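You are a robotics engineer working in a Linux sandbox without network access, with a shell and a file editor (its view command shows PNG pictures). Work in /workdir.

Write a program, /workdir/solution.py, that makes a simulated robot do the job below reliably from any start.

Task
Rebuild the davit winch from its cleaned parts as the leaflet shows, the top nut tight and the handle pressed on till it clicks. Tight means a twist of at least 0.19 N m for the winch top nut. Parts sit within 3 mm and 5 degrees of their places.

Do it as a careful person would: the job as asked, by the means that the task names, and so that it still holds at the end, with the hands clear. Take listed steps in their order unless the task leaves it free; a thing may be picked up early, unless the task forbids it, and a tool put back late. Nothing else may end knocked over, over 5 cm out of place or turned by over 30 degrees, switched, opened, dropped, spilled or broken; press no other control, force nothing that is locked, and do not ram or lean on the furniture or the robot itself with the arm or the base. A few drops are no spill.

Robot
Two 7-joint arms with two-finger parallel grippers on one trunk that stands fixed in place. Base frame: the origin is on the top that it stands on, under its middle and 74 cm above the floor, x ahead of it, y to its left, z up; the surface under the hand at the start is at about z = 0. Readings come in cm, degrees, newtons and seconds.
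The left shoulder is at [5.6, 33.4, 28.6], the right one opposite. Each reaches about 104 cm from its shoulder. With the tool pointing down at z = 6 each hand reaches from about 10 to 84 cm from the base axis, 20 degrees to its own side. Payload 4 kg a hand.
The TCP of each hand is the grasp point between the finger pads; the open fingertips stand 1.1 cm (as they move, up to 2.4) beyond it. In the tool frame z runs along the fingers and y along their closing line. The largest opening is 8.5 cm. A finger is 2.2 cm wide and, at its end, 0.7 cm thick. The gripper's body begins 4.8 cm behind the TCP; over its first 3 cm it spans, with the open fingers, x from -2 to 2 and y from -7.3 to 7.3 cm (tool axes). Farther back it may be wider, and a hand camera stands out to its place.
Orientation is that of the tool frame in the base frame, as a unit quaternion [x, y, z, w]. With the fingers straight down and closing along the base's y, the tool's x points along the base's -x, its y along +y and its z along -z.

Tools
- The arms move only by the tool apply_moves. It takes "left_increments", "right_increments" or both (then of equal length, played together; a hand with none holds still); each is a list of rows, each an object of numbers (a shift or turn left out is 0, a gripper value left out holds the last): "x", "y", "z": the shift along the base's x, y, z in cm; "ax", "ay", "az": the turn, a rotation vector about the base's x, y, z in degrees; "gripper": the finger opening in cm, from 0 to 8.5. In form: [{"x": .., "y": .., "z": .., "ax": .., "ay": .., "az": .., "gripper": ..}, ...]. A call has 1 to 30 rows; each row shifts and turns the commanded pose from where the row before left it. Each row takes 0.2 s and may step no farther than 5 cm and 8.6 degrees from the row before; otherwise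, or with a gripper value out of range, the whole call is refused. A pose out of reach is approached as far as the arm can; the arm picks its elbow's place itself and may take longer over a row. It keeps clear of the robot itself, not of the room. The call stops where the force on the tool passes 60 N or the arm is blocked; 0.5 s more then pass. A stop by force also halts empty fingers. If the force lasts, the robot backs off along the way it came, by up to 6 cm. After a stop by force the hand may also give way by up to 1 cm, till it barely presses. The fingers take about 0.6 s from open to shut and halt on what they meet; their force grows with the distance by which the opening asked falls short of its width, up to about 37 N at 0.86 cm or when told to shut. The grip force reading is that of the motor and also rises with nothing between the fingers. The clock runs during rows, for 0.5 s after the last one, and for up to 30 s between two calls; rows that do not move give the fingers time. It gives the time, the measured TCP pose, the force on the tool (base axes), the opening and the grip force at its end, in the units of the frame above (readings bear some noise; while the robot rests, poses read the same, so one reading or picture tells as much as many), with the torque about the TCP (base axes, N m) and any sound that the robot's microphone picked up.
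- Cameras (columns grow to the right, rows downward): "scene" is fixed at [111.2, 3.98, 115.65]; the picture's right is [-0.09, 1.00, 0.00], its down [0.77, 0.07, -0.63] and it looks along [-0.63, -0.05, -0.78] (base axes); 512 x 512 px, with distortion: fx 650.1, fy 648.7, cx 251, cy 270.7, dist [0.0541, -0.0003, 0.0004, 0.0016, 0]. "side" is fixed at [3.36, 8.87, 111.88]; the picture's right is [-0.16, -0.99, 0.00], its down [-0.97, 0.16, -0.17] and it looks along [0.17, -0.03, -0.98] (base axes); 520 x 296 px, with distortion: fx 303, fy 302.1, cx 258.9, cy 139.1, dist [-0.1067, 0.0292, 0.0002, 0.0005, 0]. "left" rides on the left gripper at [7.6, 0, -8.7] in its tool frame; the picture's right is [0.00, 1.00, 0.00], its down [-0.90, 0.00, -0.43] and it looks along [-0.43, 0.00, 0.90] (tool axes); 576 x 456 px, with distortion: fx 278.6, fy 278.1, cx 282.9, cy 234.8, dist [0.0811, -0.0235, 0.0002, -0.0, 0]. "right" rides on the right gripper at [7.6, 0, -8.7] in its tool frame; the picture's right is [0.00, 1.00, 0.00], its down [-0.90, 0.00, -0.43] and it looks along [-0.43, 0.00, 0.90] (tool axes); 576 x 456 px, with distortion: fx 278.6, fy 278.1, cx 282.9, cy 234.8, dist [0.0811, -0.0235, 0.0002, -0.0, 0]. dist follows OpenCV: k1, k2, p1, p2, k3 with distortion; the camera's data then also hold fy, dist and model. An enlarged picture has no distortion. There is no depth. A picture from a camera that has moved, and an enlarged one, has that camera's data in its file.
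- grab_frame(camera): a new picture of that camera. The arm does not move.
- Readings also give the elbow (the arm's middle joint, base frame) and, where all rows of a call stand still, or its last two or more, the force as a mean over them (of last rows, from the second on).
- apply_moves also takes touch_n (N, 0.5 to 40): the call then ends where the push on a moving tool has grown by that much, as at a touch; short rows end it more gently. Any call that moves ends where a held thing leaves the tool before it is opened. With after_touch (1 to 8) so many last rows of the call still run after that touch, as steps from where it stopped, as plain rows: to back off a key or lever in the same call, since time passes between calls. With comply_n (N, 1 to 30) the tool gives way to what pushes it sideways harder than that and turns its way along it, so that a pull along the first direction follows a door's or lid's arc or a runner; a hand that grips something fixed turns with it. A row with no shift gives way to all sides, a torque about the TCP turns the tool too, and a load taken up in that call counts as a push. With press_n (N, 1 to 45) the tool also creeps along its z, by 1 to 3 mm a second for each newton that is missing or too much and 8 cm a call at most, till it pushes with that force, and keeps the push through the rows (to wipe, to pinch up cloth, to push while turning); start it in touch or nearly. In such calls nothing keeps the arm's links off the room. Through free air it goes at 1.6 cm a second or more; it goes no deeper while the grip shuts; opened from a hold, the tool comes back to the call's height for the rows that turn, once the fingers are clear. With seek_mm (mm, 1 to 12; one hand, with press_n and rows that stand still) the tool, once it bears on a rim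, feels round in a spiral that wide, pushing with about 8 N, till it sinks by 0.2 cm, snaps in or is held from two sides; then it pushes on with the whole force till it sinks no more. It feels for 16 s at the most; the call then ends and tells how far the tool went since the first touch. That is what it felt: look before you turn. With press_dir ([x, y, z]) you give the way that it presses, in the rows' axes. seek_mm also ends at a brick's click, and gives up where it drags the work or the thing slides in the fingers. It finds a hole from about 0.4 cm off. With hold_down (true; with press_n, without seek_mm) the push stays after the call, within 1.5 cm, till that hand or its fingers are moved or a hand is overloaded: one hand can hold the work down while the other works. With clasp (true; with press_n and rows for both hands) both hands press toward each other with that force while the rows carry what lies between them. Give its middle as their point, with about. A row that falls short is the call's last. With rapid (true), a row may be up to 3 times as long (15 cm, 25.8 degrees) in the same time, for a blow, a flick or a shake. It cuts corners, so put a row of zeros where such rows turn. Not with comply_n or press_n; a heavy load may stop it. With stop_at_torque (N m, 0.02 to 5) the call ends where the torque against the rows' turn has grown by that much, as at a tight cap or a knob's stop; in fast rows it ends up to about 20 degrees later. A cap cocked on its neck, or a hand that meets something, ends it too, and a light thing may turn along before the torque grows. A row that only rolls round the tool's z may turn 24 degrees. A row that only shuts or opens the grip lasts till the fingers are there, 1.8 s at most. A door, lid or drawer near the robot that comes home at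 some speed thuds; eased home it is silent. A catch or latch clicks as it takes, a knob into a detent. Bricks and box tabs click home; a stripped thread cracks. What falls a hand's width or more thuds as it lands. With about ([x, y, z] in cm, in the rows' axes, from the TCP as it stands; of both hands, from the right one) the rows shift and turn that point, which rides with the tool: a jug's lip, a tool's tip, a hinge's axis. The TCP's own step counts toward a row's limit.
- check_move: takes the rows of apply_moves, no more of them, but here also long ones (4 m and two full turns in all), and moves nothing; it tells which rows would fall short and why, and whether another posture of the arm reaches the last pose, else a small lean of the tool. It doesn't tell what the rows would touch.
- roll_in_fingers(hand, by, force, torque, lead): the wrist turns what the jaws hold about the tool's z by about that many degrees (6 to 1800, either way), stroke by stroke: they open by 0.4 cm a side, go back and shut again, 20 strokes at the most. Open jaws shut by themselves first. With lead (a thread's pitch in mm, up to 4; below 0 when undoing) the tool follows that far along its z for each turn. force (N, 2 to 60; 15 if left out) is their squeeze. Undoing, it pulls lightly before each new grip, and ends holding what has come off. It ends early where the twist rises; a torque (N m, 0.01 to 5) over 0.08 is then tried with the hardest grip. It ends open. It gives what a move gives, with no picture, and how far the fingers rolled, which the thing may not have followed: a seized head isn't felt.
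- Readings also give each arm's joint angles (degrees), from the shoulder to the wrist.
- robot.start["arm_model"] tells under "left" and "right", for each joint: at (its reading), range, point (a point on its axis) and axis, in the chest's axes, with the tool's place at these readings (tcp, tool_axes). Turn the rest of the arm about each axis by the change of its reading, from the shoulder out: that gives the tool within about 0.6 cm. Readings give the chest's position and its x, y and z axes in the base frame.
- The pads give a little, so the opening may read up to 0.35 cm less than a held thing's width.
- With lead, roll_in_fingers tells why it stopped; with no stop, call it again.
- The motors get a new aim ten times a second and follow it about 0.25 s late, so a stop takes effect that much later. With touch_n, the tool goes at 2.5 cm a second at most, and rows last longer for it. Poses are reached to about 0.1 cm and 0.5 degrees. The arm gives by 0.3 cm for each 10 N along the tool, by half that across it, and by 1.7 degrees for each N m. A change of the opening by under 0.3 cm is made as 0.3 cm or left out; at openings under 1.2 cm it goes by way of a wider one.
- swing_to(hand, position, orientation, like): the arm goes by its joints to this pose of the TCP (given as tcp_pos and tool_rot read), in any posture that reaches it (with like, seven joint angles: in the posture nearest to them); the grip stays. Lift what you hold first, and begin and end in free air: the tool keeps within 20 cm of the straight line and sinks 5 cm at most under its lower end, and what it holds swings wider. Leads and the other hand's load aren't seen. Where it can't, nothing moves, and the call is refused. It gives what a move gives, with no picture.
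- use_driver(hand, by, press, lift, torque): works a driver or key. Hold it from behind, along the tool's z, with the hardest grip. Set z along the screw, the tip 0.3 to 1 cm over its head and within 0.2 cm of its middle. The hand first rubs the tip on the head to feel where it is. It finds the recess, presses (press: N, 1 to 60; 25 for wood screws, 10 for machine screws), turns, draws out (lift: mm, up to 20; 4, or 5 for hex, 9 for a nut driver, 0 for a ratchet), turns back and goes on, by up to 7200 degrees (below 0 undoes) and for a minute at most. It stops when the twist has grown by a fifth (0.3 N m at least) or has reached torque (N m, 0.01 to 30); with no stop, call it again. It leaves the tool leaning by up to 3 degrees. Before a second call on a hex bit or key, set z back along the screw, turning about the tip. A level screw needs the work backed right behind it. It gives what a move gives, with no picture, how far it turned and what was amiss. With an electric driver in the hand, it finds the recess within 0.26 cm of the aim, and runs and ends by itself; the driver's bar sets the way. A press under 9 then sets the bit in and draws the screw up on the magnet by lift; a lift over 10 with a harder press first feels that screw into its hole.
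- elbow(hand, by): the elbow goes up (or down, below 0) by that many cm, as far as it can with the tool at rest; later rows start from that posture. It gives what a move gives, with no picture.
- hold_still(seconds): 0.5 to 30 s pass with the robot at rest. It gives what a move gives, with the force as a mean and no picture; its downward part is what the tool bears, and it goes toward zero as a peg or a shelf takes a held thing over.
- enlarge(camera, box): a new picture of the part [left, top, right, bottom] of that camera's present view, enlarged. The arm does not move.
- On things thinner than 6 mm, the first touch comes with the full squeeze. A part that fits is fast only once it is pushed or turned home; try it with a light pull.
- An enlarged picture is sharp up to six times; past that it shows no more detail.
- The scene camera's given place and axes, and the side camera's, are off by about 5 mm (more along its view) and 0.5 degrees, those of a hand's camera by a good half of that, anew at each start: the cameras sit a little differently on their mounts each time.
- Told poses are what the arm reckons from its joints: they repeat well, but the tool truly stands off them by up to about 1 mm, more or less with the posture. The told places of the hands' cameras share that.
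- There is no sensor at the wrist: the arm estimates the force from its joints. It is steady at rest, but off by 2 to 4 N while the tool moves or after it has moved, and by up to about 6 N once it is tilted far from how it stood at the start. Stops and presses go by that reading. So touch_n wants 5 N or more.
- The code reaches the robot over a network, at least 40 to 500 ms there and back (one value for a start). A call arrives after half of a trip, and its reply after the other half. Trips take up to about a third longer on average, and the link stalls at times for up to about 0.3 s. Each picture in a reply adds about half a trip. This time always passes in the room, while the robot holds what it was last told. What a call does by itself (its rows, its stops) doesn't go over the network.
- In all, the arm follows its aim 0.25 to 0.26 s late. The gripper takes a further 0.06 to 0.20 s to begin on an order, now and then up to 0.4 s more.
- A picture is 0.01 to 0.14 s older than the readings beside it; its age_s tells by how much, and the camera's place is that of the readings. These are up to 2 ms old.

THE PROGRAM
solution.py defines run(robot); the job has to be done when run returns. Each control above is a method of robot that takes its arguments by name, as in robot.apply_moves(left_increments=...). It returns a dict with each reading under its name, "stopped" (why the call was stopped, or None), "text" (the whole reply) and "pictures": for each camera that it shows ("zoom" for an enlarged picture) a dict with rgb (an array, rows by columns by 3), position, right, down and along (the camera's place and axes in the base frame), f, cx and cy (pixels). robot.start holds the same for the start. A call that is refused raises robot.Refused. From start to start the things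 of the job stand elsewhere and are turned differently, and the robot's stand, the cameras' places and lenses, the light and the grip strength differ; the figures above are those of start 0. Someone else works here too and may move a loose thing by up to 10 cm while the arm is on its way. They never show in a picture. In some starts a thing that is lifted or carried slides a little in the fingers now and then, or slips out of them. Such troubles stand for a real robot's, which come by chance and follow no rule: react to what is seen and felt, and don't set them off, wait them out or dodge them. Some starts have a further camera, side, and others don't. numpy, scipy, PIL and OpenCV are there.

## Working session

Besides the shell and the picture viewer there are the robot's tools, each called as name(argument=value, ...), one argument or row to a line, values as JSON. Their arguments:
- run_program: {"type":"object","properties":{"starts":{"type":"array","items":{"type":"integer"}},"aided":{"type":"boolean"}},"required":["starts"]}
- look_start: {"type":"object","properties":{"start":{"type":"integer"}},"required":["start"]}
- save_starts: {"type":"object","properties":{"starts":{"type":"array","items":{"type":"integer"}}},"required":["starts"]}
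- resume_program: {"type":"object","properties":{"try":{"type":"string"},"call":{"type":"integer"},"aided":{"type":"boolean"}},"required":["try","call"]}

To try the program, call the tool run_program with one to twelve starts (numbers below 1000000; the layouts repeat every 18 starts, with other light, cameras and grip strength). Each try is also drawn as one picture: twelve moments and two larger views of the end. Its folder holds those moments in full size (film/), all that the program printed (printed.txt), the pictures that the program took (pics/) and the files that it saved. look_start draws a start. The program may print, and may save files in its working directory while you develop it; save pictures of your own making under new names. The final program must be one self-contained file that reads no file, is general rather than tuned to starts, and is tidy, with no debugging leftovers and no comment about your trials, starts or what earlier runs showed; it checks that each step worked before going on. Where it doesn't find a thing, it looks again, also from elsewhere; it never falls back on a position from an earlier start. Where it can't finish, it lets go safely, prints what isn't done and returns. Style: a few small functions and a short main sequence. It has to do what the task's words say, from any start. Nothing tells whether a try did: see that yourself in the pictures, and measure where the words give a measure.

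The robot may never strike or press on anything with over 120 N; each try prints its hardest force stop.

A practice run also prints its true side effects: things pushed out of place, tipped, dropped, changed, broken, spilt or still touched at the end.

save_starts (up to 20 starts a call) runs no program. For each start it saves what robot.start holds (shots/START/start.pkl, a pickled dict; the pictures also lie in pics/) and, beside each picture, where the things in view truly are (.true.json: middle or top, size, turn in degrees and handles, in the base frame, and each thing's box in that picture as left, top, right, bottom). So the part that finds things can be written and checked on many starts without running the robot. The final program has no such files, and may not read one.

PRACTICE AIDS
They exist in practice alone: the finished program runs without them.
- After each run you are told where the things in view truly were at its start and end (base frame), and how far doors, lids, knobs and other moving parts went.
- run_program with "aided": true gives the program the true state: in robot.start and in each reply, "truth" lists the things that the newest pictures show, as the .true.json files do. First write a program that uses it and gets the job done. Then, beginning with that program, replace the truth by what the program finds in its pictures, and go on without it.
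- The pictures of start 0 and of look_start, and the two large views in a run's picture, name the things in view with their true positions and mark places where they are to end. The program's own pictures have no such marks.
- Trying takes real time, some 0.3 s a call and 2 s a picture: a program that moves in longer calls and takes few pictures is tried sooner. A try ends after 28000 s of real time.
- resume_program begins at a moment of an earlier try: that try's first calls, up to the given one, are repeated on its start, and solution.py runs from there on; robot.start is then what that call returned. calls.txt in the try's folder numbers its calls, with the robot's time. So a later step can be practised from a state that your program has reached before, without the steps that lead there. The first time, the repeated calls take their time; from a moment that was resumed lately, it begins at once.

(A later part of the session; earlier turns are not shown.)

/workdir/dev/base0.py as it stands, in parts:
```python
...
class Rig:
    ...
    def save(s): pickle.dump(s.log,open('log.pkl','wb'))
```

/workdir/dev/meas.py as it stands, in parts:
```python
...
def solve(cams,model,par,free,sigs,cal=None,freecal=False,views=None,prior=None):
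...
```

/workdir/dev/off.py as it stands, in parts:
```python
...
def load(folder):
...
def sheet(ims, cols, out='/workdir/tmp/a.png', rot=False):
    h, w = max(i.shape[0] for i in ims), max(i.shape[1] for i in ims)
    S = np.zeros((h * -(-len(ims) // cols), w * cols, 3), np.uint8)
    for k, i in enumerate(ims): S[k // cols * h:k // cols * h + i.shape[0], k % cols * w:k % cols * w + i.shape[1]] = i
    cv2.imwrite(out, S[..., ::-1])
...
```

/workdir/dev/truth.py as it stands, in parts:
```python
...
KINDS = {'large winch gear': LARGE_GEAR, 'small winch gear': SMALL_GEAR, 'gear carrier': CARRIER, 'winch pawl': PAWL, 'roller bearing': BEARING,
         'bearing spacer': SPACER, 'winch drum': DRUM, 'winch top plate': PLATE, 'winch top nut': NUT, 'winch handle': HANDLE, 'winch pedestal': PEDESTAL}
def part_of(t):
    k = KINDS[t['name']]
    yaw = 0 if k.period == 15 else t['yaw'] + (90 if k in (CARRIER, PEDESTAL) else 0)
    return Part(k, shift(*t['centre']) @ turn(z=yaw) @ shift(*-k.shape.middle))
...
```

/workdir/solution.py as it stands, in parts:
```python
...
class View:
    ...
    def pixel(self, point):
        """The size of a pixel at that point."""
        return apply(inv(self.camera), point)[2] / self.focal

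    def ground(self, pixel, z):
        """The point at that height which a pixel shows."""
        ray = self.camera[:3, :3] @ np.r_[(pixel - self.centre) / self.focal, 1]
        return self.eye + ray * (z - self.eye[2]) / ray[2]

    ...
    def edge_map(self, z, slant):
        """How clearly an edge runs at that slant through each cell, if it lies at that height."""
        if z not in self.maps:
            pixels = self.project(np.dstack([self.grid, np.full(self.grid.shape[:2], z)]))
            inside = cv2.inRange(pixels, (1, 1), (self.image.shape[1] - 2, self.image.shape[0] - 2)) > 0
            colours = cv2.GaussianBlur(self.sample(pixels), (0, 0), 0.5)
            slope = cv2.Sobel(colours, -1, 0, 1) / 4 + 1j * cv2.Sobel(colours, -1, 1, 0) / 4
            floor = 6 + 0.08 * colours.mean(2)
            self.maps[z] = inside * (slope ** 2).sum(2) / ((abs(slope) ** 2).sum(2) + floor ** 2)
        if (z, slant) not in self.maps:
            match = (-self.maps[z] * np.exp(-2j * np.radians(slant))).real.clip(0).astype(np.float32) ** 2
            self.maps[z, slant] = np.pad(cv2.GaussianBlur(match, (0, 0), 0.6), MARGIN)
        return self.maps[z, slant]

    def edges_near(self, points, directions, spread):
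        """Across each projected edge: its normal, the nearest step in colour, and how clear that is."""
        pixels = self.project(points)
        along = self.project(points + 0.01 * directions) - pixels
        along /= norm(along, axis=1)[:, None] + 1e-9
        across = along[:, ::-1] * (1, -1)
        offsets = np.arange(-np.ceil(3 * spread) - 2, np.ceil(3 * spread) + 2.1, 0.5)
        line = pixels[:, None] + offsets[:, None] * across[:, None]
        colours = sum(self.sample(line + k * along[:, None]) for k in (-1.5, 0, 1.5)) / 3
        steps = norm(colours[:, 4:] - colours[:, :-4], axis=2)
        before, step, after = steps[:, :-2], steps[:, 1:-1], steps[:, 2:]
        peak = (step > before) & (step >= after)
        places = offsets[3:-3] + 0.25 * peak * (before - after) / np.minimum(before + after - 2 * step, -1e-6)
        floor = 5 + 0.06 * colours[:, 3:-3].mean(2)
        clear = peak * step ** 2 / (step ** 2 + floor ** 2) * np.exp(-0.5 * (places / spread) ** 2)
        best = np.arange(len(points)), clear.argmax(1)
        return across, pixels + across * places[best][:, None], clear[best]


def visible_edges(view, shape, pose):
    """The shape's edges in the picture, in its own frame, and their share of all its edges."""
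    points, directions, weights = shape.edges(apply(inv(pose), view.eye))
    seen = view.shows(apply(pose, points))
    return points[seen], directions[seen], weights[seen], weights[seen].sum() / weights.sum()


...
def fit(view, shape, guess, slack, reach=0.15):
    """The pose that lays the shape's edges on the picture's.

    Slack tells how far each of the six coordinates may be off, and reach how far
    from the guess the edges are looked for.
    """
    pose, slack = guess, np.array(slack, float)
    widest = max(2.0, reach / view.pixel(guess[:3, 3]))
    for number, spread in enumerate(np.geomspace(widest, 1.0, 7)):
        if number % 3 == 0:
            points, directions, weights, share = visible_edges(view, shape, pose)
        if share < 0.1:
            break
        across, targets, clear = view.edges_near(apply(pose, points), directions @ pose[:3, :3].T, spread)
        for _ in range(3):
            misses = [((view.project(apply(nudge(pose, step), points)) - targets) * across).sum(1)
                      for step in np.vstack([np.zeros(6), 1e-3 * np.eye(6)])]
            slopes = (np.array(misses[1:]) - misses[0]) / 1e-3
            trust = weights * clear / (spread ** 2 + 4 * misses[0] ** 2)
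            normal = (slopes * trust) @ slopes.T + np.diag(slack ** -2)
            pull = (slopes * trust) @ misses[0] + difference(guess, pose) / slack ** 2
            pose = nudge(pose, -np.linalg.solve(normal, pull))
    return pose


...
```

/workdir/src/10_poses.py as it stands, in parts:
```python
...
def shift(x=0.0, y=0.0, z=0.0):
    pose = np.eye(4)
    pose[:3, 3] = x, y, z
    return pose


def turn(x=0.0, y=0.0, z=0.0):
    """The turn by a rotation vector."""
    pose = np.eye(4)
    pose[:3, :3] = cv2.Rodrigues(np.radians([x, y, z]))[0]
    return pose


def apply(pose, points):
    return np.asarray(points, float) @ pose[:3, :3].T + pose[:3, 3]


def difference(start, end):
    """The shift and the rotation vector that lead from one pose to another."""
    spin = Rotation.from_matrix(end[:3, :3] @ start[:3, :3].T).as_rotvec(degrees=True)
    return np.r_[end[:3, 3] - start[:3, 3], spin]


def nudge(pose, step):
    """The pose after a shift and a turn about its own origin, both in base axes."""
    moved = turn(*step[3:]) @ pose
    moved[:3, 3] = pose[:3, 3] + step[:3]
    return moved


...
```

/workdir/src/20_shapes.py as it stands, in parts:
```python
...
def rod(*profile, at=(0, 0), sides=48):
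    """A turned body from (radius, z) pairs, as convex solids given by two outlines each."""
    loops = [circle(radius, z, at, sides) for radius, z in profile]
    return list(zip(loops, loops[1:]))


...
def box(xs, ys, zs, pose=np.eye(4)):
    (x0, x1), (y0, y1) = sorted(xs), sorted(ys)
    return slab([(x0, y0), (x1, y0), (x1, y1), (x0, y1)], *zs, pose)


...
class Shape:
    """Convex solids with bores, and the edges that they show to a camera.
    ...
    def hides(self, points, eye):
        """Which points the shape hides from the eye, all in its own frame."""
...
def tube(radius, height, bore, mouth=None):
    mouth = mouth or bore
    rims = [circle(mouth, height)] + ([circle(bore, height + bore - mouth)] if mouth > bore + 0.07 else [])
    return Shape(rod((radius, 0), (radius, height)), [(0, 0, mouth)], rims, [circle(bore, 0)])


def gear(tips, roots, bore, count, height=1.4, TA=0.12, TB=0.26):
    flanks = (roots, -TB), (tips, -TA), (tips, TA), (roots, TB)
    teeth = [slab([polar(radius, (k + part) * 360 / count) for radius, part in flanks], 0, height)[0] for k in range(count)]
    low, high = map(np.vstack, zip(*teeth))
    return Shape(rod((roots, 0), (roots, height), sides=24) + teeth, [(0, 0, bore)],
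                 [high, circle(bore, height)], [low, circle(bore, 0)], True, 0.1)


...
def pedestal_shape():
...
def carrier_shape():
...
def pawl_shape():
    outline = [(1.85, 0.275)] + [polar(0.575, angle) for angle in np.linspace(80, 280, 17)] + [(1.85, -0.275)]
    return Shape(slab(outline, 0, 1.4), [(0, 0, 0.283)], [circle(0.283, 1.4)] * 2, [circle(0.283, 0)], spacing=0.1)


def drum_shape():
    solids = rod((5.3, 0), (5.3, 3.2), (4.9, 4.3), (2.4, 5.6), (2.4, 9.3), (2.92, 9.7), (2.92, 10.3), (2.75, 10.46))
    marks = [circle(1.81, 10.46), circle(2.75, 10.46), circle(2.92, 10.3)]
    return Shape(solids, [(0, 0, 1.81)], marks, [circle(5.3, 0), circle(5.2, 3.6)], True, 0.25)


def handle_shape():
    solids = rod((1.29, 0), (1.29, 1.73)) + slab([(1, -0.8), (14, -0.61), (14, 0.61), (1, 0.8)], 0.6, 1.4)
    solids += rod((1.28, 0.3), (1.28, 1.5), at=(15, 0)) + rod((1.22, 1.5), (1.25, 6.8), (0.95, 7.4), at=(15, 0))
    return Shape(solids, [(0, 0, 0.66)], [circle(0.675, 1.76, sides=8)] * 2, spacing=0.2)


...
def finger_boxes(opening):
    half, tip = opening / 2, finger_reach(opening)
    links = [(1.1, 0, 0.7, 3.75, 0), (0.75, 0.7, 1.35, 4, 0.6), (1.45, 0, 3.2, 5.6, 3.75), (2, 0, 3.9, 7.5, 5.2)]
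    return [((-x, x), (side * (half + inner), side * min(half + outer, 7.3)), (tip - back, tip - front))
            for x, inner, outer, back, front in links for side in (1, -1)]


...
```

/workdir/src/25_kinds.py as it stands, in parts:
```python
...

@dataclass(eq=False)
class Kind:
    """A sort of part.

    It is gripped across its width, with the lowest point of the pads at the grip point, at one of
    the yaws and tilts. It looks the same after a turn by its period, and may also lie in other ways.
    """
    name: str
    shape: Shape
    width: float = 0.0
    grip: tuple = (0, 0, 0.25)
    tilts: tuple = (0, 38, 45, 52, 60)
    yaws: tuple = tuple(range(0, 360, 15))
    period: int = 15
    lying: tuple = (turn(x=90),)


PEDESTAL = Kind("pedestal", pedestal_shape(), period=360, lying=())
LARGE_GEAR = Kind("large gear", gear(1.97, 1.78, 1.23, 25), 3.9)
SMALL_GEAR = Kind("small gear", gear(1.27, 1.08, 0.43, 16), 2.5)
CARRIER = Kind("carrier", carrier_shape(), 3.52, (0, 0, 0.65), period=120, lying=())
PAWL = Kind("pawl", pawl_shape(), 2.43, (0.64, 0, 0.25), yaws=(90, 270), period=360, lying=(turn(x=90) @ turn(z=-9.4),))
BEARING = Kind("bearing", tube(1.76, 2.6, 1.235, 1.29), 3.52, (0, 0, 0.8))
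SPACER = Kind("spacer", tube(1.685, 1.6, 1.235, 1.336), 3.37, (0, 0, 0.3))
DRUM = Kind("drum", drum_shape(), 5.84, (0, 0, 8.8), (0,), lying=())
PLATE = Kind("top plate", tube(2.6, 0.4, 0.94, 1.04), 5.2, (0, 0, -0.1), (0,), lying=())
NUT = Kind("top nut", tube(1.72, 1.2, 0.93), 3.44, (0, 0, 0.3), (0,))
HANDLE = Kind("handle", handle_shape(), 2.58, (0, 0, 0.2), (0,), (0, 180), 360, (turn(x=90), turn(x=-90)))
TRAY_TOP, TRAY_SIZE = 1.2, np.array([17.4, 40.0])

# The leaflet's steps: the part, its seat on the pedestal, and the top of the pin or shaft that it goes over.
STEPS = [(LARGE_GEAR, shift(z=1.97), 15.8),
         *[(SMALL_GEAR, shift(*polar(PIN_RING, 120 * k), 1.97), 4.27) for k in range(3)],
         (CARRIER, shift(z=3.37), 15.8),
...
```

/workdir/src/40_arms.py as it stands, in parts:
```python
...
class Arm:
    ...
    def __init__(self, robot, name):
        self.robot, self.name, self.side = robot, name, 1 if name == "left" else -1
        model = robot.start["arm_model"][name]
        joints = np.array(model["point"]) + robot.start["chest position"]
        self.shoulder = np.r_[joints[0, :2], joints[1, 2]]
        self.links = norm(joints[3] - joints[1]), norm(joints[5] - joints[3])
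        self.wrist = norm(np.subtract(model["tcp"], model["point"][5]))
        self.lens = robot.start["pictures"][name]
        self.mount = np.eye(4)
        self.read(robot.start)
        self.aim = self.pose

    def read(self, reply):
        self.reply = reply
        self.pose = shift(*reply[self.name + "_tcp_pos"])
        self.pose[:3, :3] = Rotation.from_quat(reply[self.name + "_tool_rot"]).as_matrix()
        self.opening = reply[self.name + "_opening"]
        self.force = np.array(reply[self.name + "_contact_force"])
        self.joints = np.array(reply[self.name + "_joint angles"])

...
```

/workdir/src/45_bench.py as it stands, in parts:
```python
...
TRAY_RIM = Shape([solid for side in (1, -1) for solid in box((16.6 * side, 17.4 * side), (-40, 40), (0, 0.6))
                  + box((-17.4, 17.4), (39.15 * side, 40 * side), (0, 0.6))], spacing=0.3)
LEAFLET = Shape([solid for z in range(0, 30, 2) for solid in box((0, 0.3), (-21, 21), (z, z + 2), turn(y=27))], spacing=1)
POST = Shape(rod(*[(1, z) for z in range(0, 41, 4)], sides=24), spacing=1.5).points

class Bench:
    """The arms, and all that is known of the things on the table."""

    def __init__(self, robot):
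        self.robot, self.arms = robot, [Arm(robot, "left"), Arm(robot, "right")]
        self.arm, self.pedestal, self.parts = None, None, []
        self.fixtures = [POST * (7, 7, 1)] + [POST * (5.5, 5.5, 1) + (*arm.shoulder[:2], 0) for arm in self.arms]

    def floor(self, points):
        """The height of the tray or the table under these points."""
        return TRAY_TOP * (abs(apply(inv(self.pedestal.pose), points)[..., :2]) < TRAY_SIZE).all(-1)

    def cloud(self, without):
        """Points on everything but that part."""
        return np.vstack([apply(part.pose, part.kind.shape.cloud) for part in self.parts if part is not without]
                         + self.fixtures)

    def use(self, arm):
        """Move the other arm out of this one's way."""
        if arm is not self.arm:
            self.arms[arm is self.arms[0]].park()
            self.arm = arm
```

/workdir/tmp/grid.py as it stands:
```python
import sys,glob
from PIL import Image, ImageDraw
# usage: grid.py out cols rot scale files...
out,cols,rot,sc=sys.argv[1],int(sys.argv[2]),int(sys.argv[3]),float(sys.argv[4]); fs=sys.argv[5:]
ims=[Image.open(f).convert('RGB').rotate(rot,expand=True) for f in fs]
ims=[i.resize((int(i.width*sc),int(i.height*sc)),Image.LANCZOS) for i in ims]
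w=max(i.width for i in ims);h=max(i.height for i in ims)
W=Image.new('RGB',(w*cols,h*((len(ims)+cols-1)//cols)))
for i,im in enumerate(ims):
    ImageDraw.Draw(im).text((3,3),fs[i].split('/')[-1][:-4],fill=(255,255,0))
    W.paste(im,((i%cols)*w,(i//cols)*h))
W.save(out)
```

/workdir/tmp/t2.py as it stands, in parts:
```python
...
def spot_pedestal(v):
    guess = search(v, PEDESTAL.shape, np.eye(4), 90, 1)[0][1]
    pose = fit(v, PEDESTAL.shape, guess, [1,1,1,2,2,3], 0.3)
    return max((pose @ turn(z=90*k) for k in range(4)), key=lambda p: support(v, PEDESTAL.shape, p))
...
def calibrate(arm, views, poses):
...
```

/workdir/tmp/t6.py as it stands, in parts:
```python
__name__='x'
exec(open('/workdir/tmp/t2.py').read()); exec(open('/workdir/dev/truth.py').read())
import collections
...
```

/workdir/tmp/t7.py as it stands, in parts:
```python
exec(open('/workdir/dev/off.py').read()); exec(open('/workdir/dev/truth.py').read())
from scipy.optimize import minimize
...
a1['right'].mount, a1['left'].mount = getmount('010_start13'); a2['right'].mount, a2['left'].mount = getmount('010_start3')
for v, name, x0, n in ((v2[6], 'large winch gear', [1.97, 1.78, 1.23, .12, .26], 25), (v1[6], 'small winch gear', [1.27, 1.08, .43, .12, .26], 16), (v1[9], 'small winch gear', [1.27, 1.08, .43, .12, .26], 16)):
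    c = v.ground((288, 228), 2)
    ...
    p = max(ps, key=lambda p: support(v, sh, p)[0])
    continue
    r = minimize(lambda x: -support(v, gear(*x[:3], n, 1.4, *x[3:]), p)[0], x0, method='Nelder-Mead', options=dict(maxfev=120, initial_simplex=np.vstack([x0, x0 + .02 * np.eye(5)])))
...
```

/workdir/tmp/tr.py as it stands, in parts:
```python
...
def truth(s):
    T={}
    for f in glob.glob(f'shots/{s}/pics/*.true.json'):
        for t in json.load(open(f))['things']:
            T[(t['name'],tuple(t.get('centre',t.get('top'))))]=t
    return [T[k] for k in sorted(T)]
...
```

View /workdir/tmp/a.png

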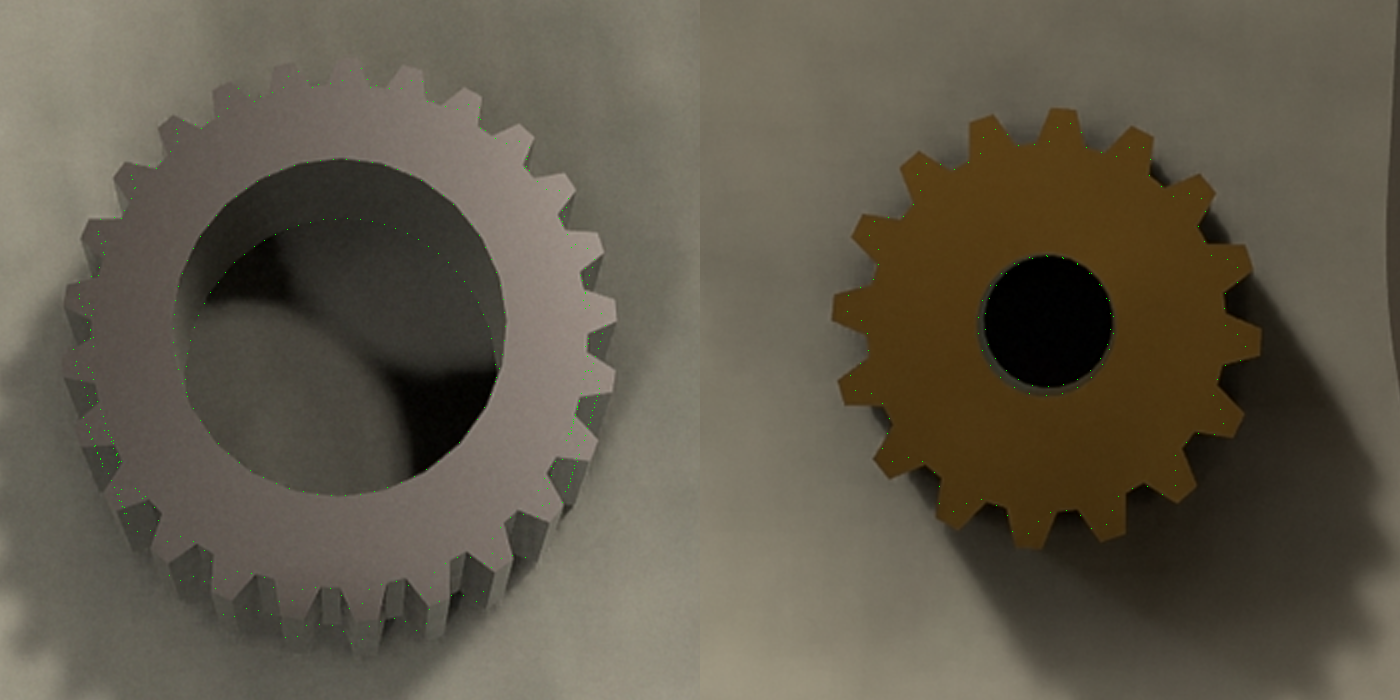

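```bash
cd /workdir && sed -i '/^ims = \[\]/,$d; s/^    continue$//; s/\[1.97, 1.78, 1.23, .12, .26\]/[2.07, 1.82, 1.23, .13, .3]/; s/\[1.27, 1.08, .43, .12, .26\]/[1.37, 1.12, .43, .14, .3]/g' tmp/t7.py; python3 tmp/t7.py; grep -n "grip" runs/010_start3/log.txt | head -3
```

```text
[np.float64(0.52), np.float64(0.51), np.float64(0.35)] 0.17688441276550293
[2.048 1.835 1.228 0.146 0.322] -0.6346266647697058
[np.float64(0.33), np.float64(0.59), np.float64(0.57)] 0.07523202896118164
[1.338 1.128 0.428 0.147 0.323] -0.7960731186815668
[np.float64(0.58), np.float64(0.58), np.float64(0.32)] 0.07639050483703613
[1.34  1.13  0.428 0.137 0.33 ] -0.8000486726078194
6:  grip t51 stop=None z3.51 F[ 1.1 -0.5  1.1] op3.85  38.8
16:  grip t86 stop=None z3.93 F[ 0.6 -0.1  2.8] op2.40  39.1
26:  grip t126 stop=None z3.81 F[ 0.9 -0.5  0.6] op2.35  38.9
```

```bash
cd /workdir && python3 - <<'EOF'
s = open('/workdir/src/20_shapes.py').read()
s = s.replace("height=1.4, TA=0.12, TB=0.26):", "height=1.4):").replace("(roots, -TB), (tips, -TA), (tips, TA), (roots, TB)", "(roots, -0.325), (tips, -0.145), (tips, 0.145), (roots, 0.325)")
open('/workdir/src/20_shapes.py', 'w').write(s)
s = open('/workdir/src/25_kinds.py').read()
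s = s.replace("gear(1.97, 1.78, 1.23, 25)", "gear(2.05, 1.835, 1.228, 25)").replace("gear(1.27, 1.08, 0.43, 16), 2.5", "gear(1.34, 1.13, 0.428, 16), 2.45")
open('/workdir/src/25_kinds.py', 'w').write(s)
EOF
for d in runs/00[2-6]*; do echo $d $(ls $d/pics | grep -c zoom.png) $(ls $d | tr '\n' ' '); done; ls -t tmp/*.png | head -30 | tr '\n' ' '; python3 tmp/grid.py tmp/a.png 8 0 0.33 $(ls runs/00[23]*/pics/*zoom.png | head -32)
```

```text
runs/002_start0 6 calls.txt film film.png pics printed.txt solution.py
runs/003_start0 12 calls.txt film film.png pics printed.txt solution.py
runs/004_start0 6 calls.txt film film.png log.pkl pics printed.txt solution.py
runs/005_start0 3 calls.txt film film.png pics printed.txt solution.py
runs/006_start0 18 calls.txt film film.png pics printed.txt solution.py
tmp/a.png tmp/c2.png tmp/c1.png tmp/b.png tmp/m1.png tmp/m0.png 
```

View /workdir/tmp/a.png

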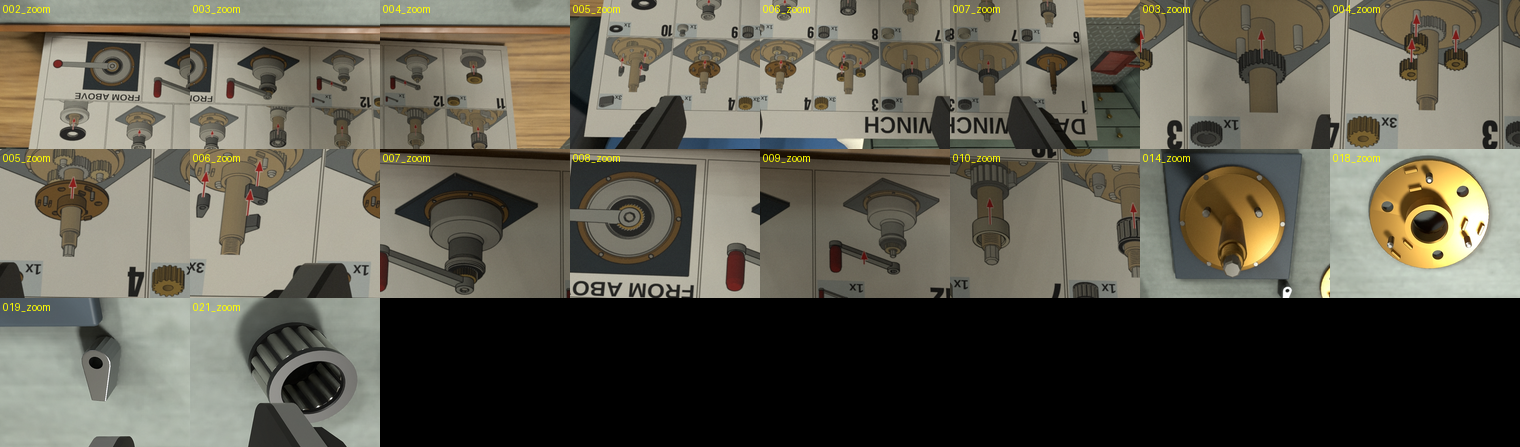

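```bash
cd /workdir && python3 - <<'EOF'
from PIL import Image
ims=[Image.open(f'runs/003_start0/pics/{n}_zoom.png').rotate(180) for n in ('004','005','006')]
W=Image.new('RGB',(1680,640))
for i,(im,b) in enumerate(zip(ims,[(170,120,450,440),(140,130,420,450),(170,130,500,456)])): W.paste(im.crop(b).resize((560,640),Image.LANCZOS),(560*i,0))
W.save('tmp/a.png')
EOF
```

```text
(no output)
```

View /workdir/tmp/a.png

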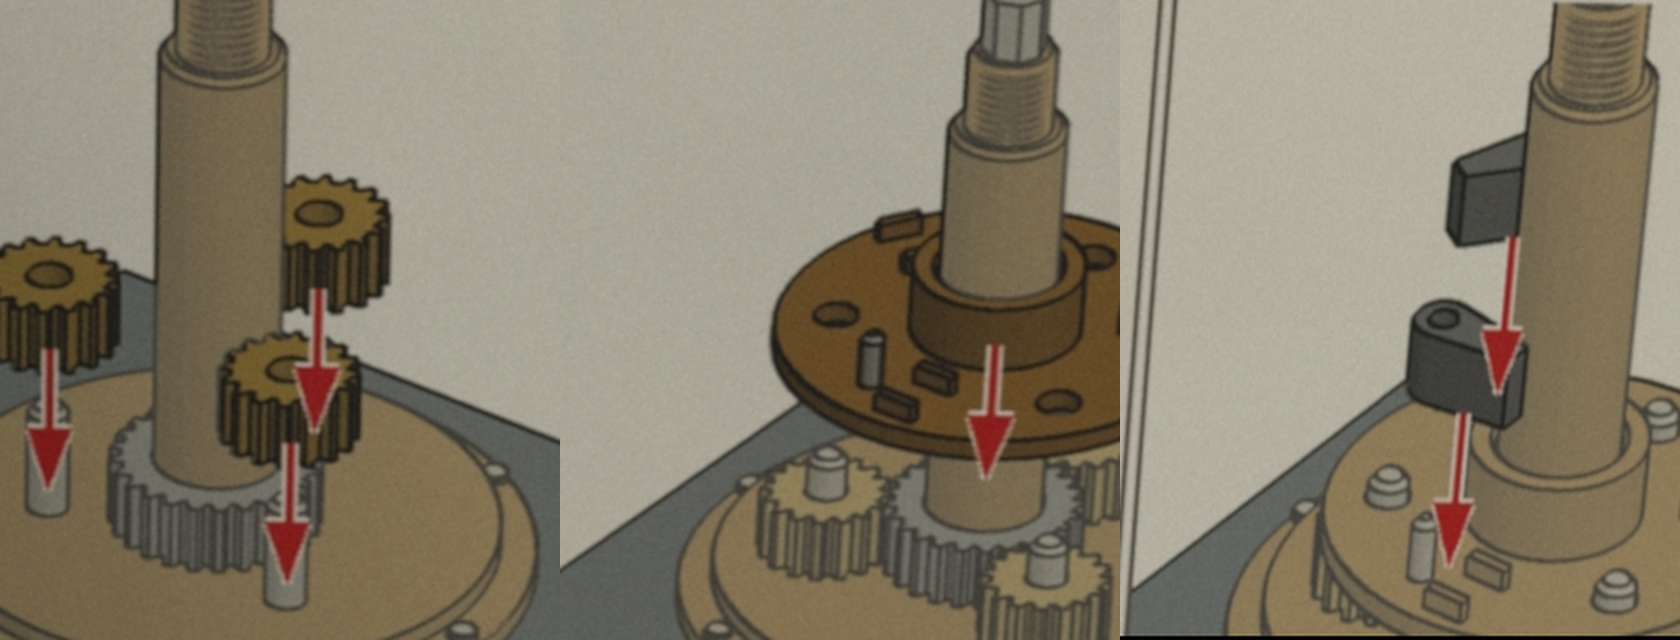

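```bash
cd /workdir && cat > src/30_views.py <<'EOF'
# ---------------------------------------------------------------- pictures

def grain(colours):
    """The edges of an image as complex numbers: twice their normal's angle, and a size that tends to 1."""
    slope = cv2.Sobel(colours, -1, 0, 1) / 4 + 1j * cv2.Sobel(colours, -1, 1, 0) / 4
    floor = 6 + 0.08 * colours.mean(2)
    return (slope ** 2).sum(2) / ((abs(slope) ** 2).sum(2) + floor ** 2)


class View:
    """An enlarged picture of a hand camera, with the shapes that stand in its way."""

    def __init__(self, arm, picture):
        self.arm = arm
        self.image = cv2.GaussianBlur(picture["rgb"].astype(np.float32), (0, 0), 0.8)
        self.size = np.array(self.image.shape[1::-1])
        self.focal, self.centre = picture["f"], np.array([picture["cx"], picture["cy"]])
        self.told = shift(*picture["position"])
        axes = np.array([picture["right"], picture["down"], picture["along"]])
        self.told[:3, :3] = Rotation.from_matrix(axes.T).as_matrix()
        fingers = Shape([solid for spans in finger_boxes(arm.opening) for solid in box(*spans)], spacing=5)
        self.screens, self.maps = [(fingers, arm.pose)], {}

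    @property
    def camera(self):
        return self.told @ self.arm.mount

    @property
    def eye(self):
        return self.camera[:3, 3]

    def project(self, points):
        local = apply(inv(self.camera), points)
        return local[..., :2] / local[..., 2:].clip(1) * self.focal + self.centre

    def ground(self, pixel, z):
        """The point at that height which a pixel shows."""
        ray = self.camera[:3, :3] @ np.r_[(pixel - self.centre) / self.focal, 1]
        return self.eye + ray * (z - self.eye[2]) / min(ray[2], -0.1)

    def pixel(self, point):
        """The size of a pixel at that point."""
        return apply(inv(self.camera), point)[2] / self.focal

    def shows(self, points):
        pixels = self.project(points)
        seen = ((pixels > 3) & (pixels < self.size - 4)).all(1)
        for shape, pose in self.screens:
            seen &= ~shape.hides(apply(inv(pose), points), apply(inv(pose), self.eye))
        return seen

    def sample(self, pixels):
        return cv2.remap(self.image, pixels.astype(np.float32), None, cv2.INTER_LINEAR, borderMode=cv2.BORDER_REPLICATE)

    @cached_property
    def grid(self):
        """The x and y of the cells of a map of the tray's plane that covers the picture."""
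        corners = np.array([self.ground(self.size * corner, TRAY_TOP)[:2] for corner in product((0, 1), repeat=2)])
        middle = self.ground(self.size / 2, TRAY_TOP)
        cell = np.clip(1.5 * self.pixel(middle), 0.06, 0.15)
        low, high = np.maximum(corners.min(0), middle[:2] - 250 * cell), np.minimum(corners.max(0), middle[:2] + 250 * cell)
        return np.stack(np.meshgrid(*map(np.arange, low, high, (cell, cell)), indexing="ij"), axis=2)

    def edge_map(self, z, slant):
        """How clearly an edge runs at that slant through each cell, if it lies at that height."""
        if z not in self.maps:
            pixels = self.project(np.dstack([self.grid, np.full(self.grid.shape[:2], z)]))
            inside = ((pixels > 1) & (pixels < self.size - 2)).all(2)
            self.maps[z] = inside * grain(cv2.GaussianBlur(self.sample(pixels), (0, 0), 0.5))
        if (z, slant) not in self.maps:
            match = (-self.maps[z] * np.exp(-2j * np.radians(slant))).real.clip(0).astype(np.float32) ** 2
            self.maps[z, slant] = np.pad(cv2.GaussianBlur(match, (0, 0), 0.6), 160)
        return self.maps[z, slant]

    def edges_near(self, points, directions, spread):
        """Across each projected edge: its normal, the nearest step in colour, and how clear that is."""
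        pixels = self.project(points)
        along = self.project(points + 0.01 * directions) - pixels
        along /= norm(along, axis=1)[:, None] + 1e-9
        across = along[:, ::-1] * (1, -1)
        offsets = np.arange(-np.ceil(3 * spread) - 2, np.ceil(3 * spread) + 2.1, 0.5)
        line = pixels[:, None] + offsets[:, None] * across[:, None]
        left, middle, right = (self.sample(line + k * along[:, None]) for k in (-1, 0, 1))
        colours = (left + middle + right) / 3
        steps = norm(colours[:, 4:] - colours[:, :-4], axis=2)
        before, step, after = steps[:, :-2], steps[:, 1:-1], steps[:, 2:]
        peak = (step > before) & (step >= after)
        places = offsets[3:-3] + 0.25 * peak * (before - after) / np.minimum(before + after - 2 * step, -1e-6)
        floor = np.hypot(5 + 0.06 * colours.mean(2), 1.5 * norm(left - right, axis=2))[:, 3:-3]
        clear = peak * step ** 2 / (step ** 2 + floor ** 2) * np.exp(-0.5 * (places / spread) ** 2)
        best = np.arange(len(points)), clear.argmax(1)
        return across, pixels + across * places[best][:, None], clear[best]


def visible_edges(view, shape, pose):
    """The shape's edges in the picture, in its own frame, and their share of all its edges."""
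    points, directions, weights = shape.edges(apply(inv(pose), view.eye))
    seen = view.shows(apply(pose, points))
    return points[seen], directions[seen], weights[seen], weights[seen].sum() / weights.sum()


def support(view, shape, pose):
    """How well the picture bears out the shape's edges in all directions, from 0 to 1, and their length."""
    points, directions, weights, share = visible_edges(view, shape, pose)
    if share < 0.1:
        return 0.0, 0.0
    spread = max(1.0, 0.025 / view.pixel(pose[:3, 3]))
    across, _, clear = view.edges_near(apply(pose, points), directions @ pose[:3, :3].T, spread)
    mean = np.average(clear, weights=weights)
    bias = abs(np.average((clear - mean) * (across @ (1, 1j)) ** 2, weights=weights))
    return (mean - bias) * min(1, share / 0.4), weights.sum()


def fit(view, shape, guess, slack, reach=0.15):
    """The pose that lays the shape's edges on the picture's.

    Slack tells how far off the guess may be sideways, in height, in lean and in yaw,
    and reach how far from it the edges are looked for.
    """
    pose, slack = guess, np.array(slack, float)[[0, 0, 1, 2, 2, 3]]
    widest = max(2.0, reach / view.pixel(guess[:3, 3]))
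    for number, spread in enumerate(np.geomspace(widest, 1.0, 7)):
        if number % 3 == 0:
            points, directions, weights, share = visible_edges(view, shape, pose)
        if share < 0.1:
            break
        across, targets, clear = view.edges_near(apply(pose, points), directions @ pose[:3, :3].T, spread)
        for _ in range(3):
            misses = [((view.project(apply(nudge(pose, step), points)) - targets) * across).sum(1)
                      for step in np.vstack([np.zeros(6), 1e-3 * np.eye(6)])]
            slopes = (np.array(misses[1:]) - misses[0]) / 1e-3
            trust = 7 * weights * clear / (spread ** 2 + 4 * misses[0] ** 2)
            normal = (slopes * trust) @ slopes.T + np.diag(slack ** -2)
            pull = (slopes * trust) @ misses[0] + difference(guess, pose) / slack ** 2
            pose = nudge(pose, -np.linalg.solve(normal, pull))
    return pose


def search(view, shape, rest, period):
    """The two likeliest poses, with their scores, of a shape that rests in this way on the tray's plane."""
    corners = apply(rest, shape.corners)
    low, high = corners.min(0), corners.max(0)
    rest = shift(*-(low + high)[:2] / 2, TRAY_TOP - low[2]) @ rest
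    points, directions, weights = shape.edges(apply(inv(rest), (0, 0, 300)))
    picks = np.searchsorted(np.cumsum(weights), (np.arange(100) + 0.5) / 100 * weights.sum())
    points, directions = apply(rest, points[picks]), directions[picks] @ rest[:2, :3].T @ (1, 1j)
    (rows, columns, _), cell = view.grid.shape, view.grid[1, 0, 0] - view.grid[0, 0, 0]
    turns = np.exp(2j * np.radians(np.arange(0, 180, 15))).astype(np.complex64)
    best, best_yaw = np.zeros((2, rows, columns), np.float32)
    for yaw in np.arange(0, period, min(period / 3, 10, 500 * cell / norm((high - low)[:2]))):
        slants = np.round((np.angle(directions, deg=True) + yaw) / 15).astype(int) % 12
        sums = np.zeros((12, rows, columns), np.float32)
        for (x, y, z), slant in zip(apply(turn(z=yaw), points), slants):
            i, j = 160 + round(x / cell), 160 + round(y / cell)
            sums[slant] += view.edge_map(round(z / 0.4) * 0.4, 15 * slant)[i:i + rows, j:j + columns]
        score = (sums.sum(0) - abs(np.tensordot(turns - turns[slants].mean(), sums, 1))) / 100
        best_yaw[score > best], best = yaw, np.maximum(best, score)
    peaks = np.argwhere((best >= cv2.dilate(best, np.ones((19, 19)))) & (best > 0))
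    peaks = sorted(map(tuple, peaks), key=best.__getitem__)[-2:]
    return [(best[peak], shift(*view.grid[peak]) @ turn(z=best_yaw[peak]) @ rest) for peak in peaks]


def busiest(view, covers):
    """The pixel round which the most edges run in all directions, off these shapes, and how many they are."""
    free = np.ones(view.size[::-1], np.uint8)
    for shape, pose in covers:
        for solid in shape.solids:
            cv2.fillConvexPoly(free, cv2.convexHull(view.project(apply(pose, np.vstack(solid))).astype(np.int32)), 0)
    edges = grain(view.image)
    edges *= abs(edges) ** 2 * cv2.erode(free, np.ones((9, 9)))
    spread = 0.8 / view.pixel(view.ground(view.size / 2, TRAY_TOP))
    total, real, imaginary = (cv2.GaussianBlur(part, (0, 0), spread) for part in (abs(edges), edges.real, edges.imag))
    _, count, _, pixel = cv2.minMaxLoc(total - np.hypot(real, imaginary))
    return np.array(pixel), count


EOF
python3 - <<'EOF'
s = open('/workdir/src/25_kinds.py').read()
a, b = s.index('@dataclass(eq=False)\nclass Kind'), s.index('TRAY_TOP, TRAY_SIZE')
s = s[:a] + '''@dataclass(eq=False)
class Kind:
    """A sort of part, which is the same after a turn by its period and may also lie in other ways.

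    It is gripped across its width with the lowest point of the pads at the grip point,
    at one of the tilts, and at one of the yaws or at any.
    """
    name: str
    shape: Shape
    period: float
    lying: tuple
    width: float = 0.0
    grip: tuple = (0, 0, 0.25)
    tilts: tuple = (0, 38, 45, 52, 60)
    yaws: tuple = ()


def on_side(*rolls):
    return [turn(x=90) @ turn(z=roll) for roll in rolls]


PEDESTAL = Kind("pedestal", pedestal_shape(), 90, ())
LARGE_GEAR = Kind("large gear", gear(2.05, 1.835, 1.228, 25), 14.4, on_side(0, 7.2), 3.9)
SMALL_GEAR = Kind("small gear", gear(1.34, 1.13, 0.428, 16), 22.5, on_side(0, 11.25), 2.45)
CARRIER = Kind("carrier", carrier_shape(), 120, (), 3.52, (0, 0, 0.65))
PAWL = Kind("pawl", pawl_shape(), 360, on_side(-9.4), 2.45, (0.64, 0, 0.25), yaws=(90, 270))
BEARING = Kind("bearing", tube(1.76, 2.6, 1.235, 1.29), 15, on_side(0), 3.52, (0, 0, 0.8))
SPACER = Kind("spacer", tube(1.685, 1.6, 1.235, 1.336), 15, on_side(0), 3.37, (0, 0, 0.3))
DRUM = Kind("drum", drum_shape(), 15, (), 5.8, (0, 0, 8.8), (0,))
PLATE = Kind("top plate", tube(2.6, 0.4, 0.94, 1.04), 15, (), 5.2, (0, 0, -0.1), (0,))
NUT = Kind("top nut", tube(1.72, 1.2, 0.93), 15, on_side(0), 3.44, (0, 0, 0.3), (0,))
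HANDLE = Kind("handle", handle_shape(), 360, (turn(x=90), turn(x=-90)), 2.58, (0, 0, 0.2), (0,), (0, 180))
''' + s[b:]
open('/workdir/src/25_kinds.py', 'w').write(s)
s = open('/workdir/src/45_bench.py').read()
a, b = s.index('LEAFLET ='), s.index('class Bench')
s = s[:a] + '''LEAFLET = Shape([solid for z in range(0, 30, 3) for solid in box((0, 0.1), (-21, 21), (z, z + 3))], spacing=0.7, plain=True,
                marks=[np.array([(0, -21, 0), (0, 21, 0), (0, 21, 29.7), (0, -21, 29.7)])])
POST = Shape(rod(*[(5.5, z) for z in range(0, 31, 3)], sides=24), spacing=1)


''' + s[b:]
open('/workdir/src/45_bench.py', 'w').write(s)
EOF
sed -i 's/\[1,1,1,2,2,3\]/(1,1,2,3)/; s/np.eye(4), 90, 1)\[0\]\[1\]/np.eye(4), 90)[-1][1]/' tmp/t2.py
cat > tmp/t8.py <<'EOF'
__name__='x'
exec(open('/workdir/tmp/t2.py').read()); exec(open('/workdir/dev/truth.py').read())
ims = []; DISC = Shape(rod((1.5, 0), (1.5, 1.4), sides=12), spacing=1)
for run in sys.argv[1:]:
    log, arms, views = load(run)
    for k in (0, 7):
        vs = views[k+1:k+4]; x, rms = calibrate(vs[0].arm, vs, [spot_pedestal(v) for v in vs])
    ped = shift(x[6], x[7], 1.2) @ turn(z=x[8])
    T = {(t['name'], tuple(t['centre'])): t for v in views for t in v.truth if t['name'] in KINDS}.values()
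    leaf = [t for v in views for t in v.truth if 'leaflet' in t['name']][0]
    for i in (0, 4, 5, 6, 12, 13):
        v = views[i]
        covers = [(p.kind.shape, p.pose) for p in map(part_of, T) if p.kind in (DRUM, HANDLE, CARRIER, PLATE)] + [(PEDESTAL.shape, ped), (TRAY_RIM, ped), (LEAFLET, shift(x[6] + 18.55, leaf['centre'][1], 0) @ turn(y=27))]
        im = v.rgb.copy(); out = []
        for n in range(14):
            px, c = busiest(v, covers)
            if c < 0.012: break
            g = v.ground(px, 2.2); near = min(T, key=lambda t: norm(np.subtract(t['centre'], g)[:2])); d = norm(np.subtract(near['centre'], g)[:2])
            if d < 2.3:
                p = part_of(near); covers.append((p.kind.shape, p.pose))
            if d >= 2.3 or any(o.startswith(near['name'][-6:] + str(near['centre'][0])) for o in out): covers.append((DISC, shift(*g[:2], 1.2)))
            out.append((near['name'][-6:] + str(near['centre'][0]) if d < 2.3 else 'BG') + f':{c:.3f}')
            cv2.putText(im, f'{c*1000:.0f}', tuple(px.tolist()), 0, .6, (0, 255, 0) if d < 2.3 else (255, 0, 0), 2)
        print(' '.join(out)); ims.append(cv2.resize(im, None, fx=.55, fy=.55, interpolation=cv2.INTER_AREA))
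sheet(ims, 6)
EOF
python3 tmp/t8.py 009_start18 009_start19 009_start20
```

```text
Traceback (most recent call last):
  File "/workdir/tmp/t8.py", line 7, in <module>
    vs = views[k+1:k+4]; x, rms = calibrate(vs[0].arm, vs, [spot_pedestal(v) for v in vs])
                                                            ~~~~~~~~~~~~~^^^
  File "<string>", line 3, in spot_pedestal
  File "<string>", line 454, in search
ValueError: operands could not be broadcast together with shapes (393,306) (392,306) (393,306) 
```

View /workdir/tmp/a.png

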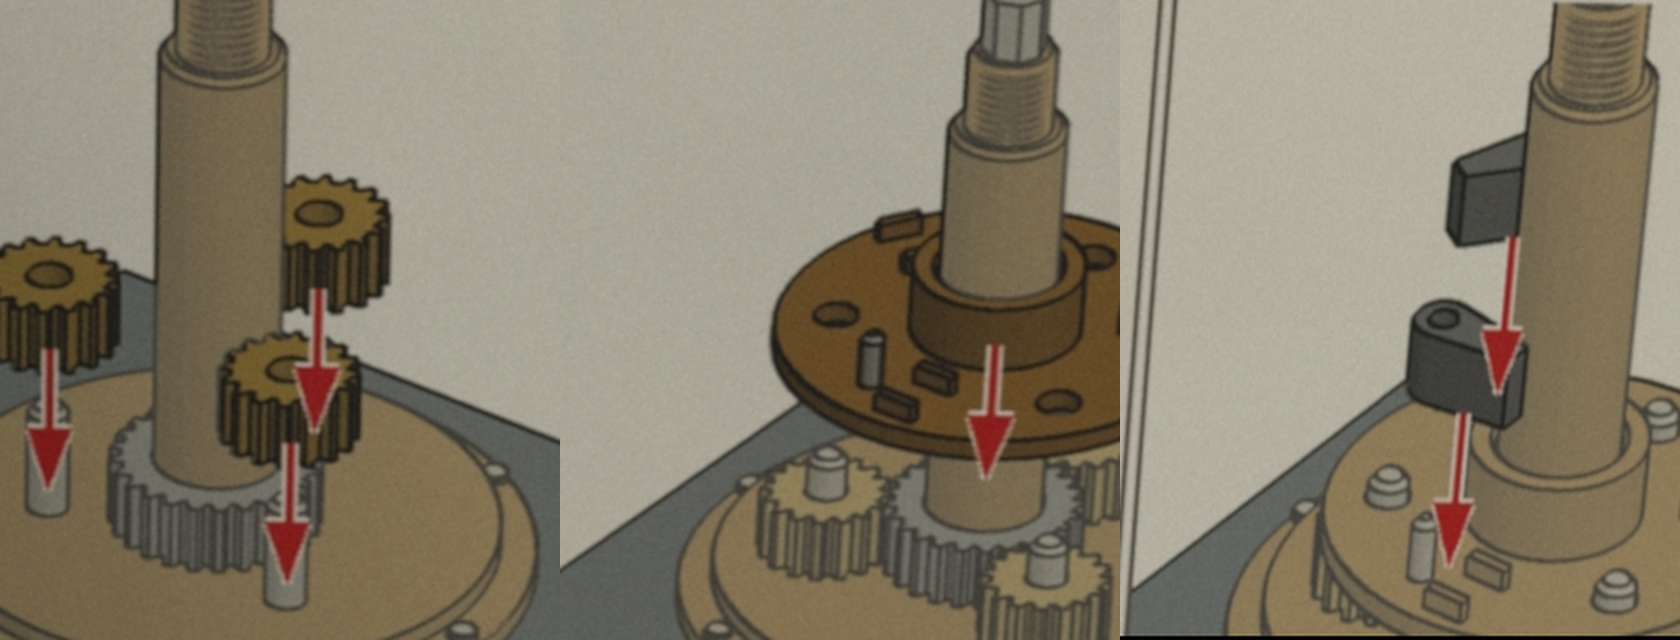

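```bash
cd /workdir && sed -i 's/0.6), 160)/0.6), MARGIN)/; s/i, j = 160 + round(x \/ cell), 160 + round(y \/ cell)/i, j = MARGIN + round(x \/ cell), MARGIN + round(y \/ cell)/; s/^def grain/MARGIN = 185\n\n\ndef grain/' src/30_views.py && python3 tmp/t8.py 009_start18 009_start19 009_start20
```

```text
h pawl45.1:0.174 BG:0.037 BG:0.032 BG:0.021 h pawl45.1:0.018
h gear25.6:0.266 BG:0.151 BG:0.132 BG:0.111 BG:0.091 BG:0.090 BG:0.051 BG:0.048 BG:0.038 BG:0.036 BG:0.033 BG:0.025 BG:0.021 BG:0.018
BG:0.138 BG:0.138 BG:0.089 BG:0.071 BG:0.049 BG:0.044 BG:0.043 BG:0.041 BG:0.037 BG:0.033 BG:0.032 BG:0.029 BG:0.021 BG:0.020
op nut36.0:0.324 BG:0.095 BG:0.084 BG:0.079 BG:0.069 BG:0.062 BG:0.062 BG:0.056 BG:0.052 BG:0.043 BG:0.041 BG:0.037 op nut36.0:0.036 BG:0.035
h gear25.6:0.287 h gear15.6:0.287 h pawl23.6:0.249 h pawl30.0:0.235 BG:0.234 h gear22.8:0.230 spacer33.3:0.226 BG:0.136 BG:0.133 BG:0.118 BG:0.109 BG:0.109 h pawl30.0:0.106 BG:0.100
spacer33.3:0.415 earing46.6:0.338 earing46.5:0.293 h gear35.0:0.293 h pawl30.0:0.199 BG:0.188 BG:0.164 BG:0.135 BG:0.125 BG:0.113 BG:0.112 BG:0.096 BG:0.086 BG:0.079
h gear28.2:0.259 h pawl49.4:0.232 h pawl49.4:0.114 h gear28.2:0.016 BG:0.013
h gear15.8:0.226 h gear16.8:0.221 BG:0.193 BG:0.147 BG:0.121 BG:0.083 BG:0.072 h gear16.8:0.065 BG:0.036 BG:0.035 BG:0.032 BG:0.031 BG:0.030 BG:0.029
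BG:0.208 BG:0.075 BG:0.074 BG:0.065 BG:0.049 BG:0.042 BG:0.040 BG:0.032 BG:0.032 BG:0.031 BG:0.029 BG:0.028 BG:0.025 BG:0.024
op nut36.4:0.348 BG:0.084 BG:0.075 BG:0.074 BG:0.069 BG:0.052 BG:0.048 BG:0.046 BG:0.045 BG:0.041 BG:0.041 BG:0.038 BG:0.030 BG:0.027
h gear15.8:0.369 h pawl16.2:0.268 h gear28.2:0.244 h pawl16.3:0.238 BG:0.231 h gear21.9:0.223 BG:0.142 BG:0.140 BG:0.124 BG:0.123 BG:0.093 BG:0.084 BG:0.082 BG:0.081
spacer39.8:0.382 earing45.6:0.323 h gear28.2:0.320 earing46.6:0.285 BG:0.168 BG:0.145 BG:0.129 BG:0.116 BG:0.096 BG:0.094 BG:0.082 BG:0.073 BG:0.071 BG:0.061Traceback (most recent call last):
  File "/workdir/tmp/t8.py", line 10, in <module>
    leaf = [t for v in views for t in v.truth if 'leaflet' in t['name']][0]
           ~~~~~~~~~~~~~~~~~~~~~~~~~~~~~~~~~~~~~~~~~~~~~~~~~~~~~~~~~~~~~^^^
IndexError: list index out of range
```

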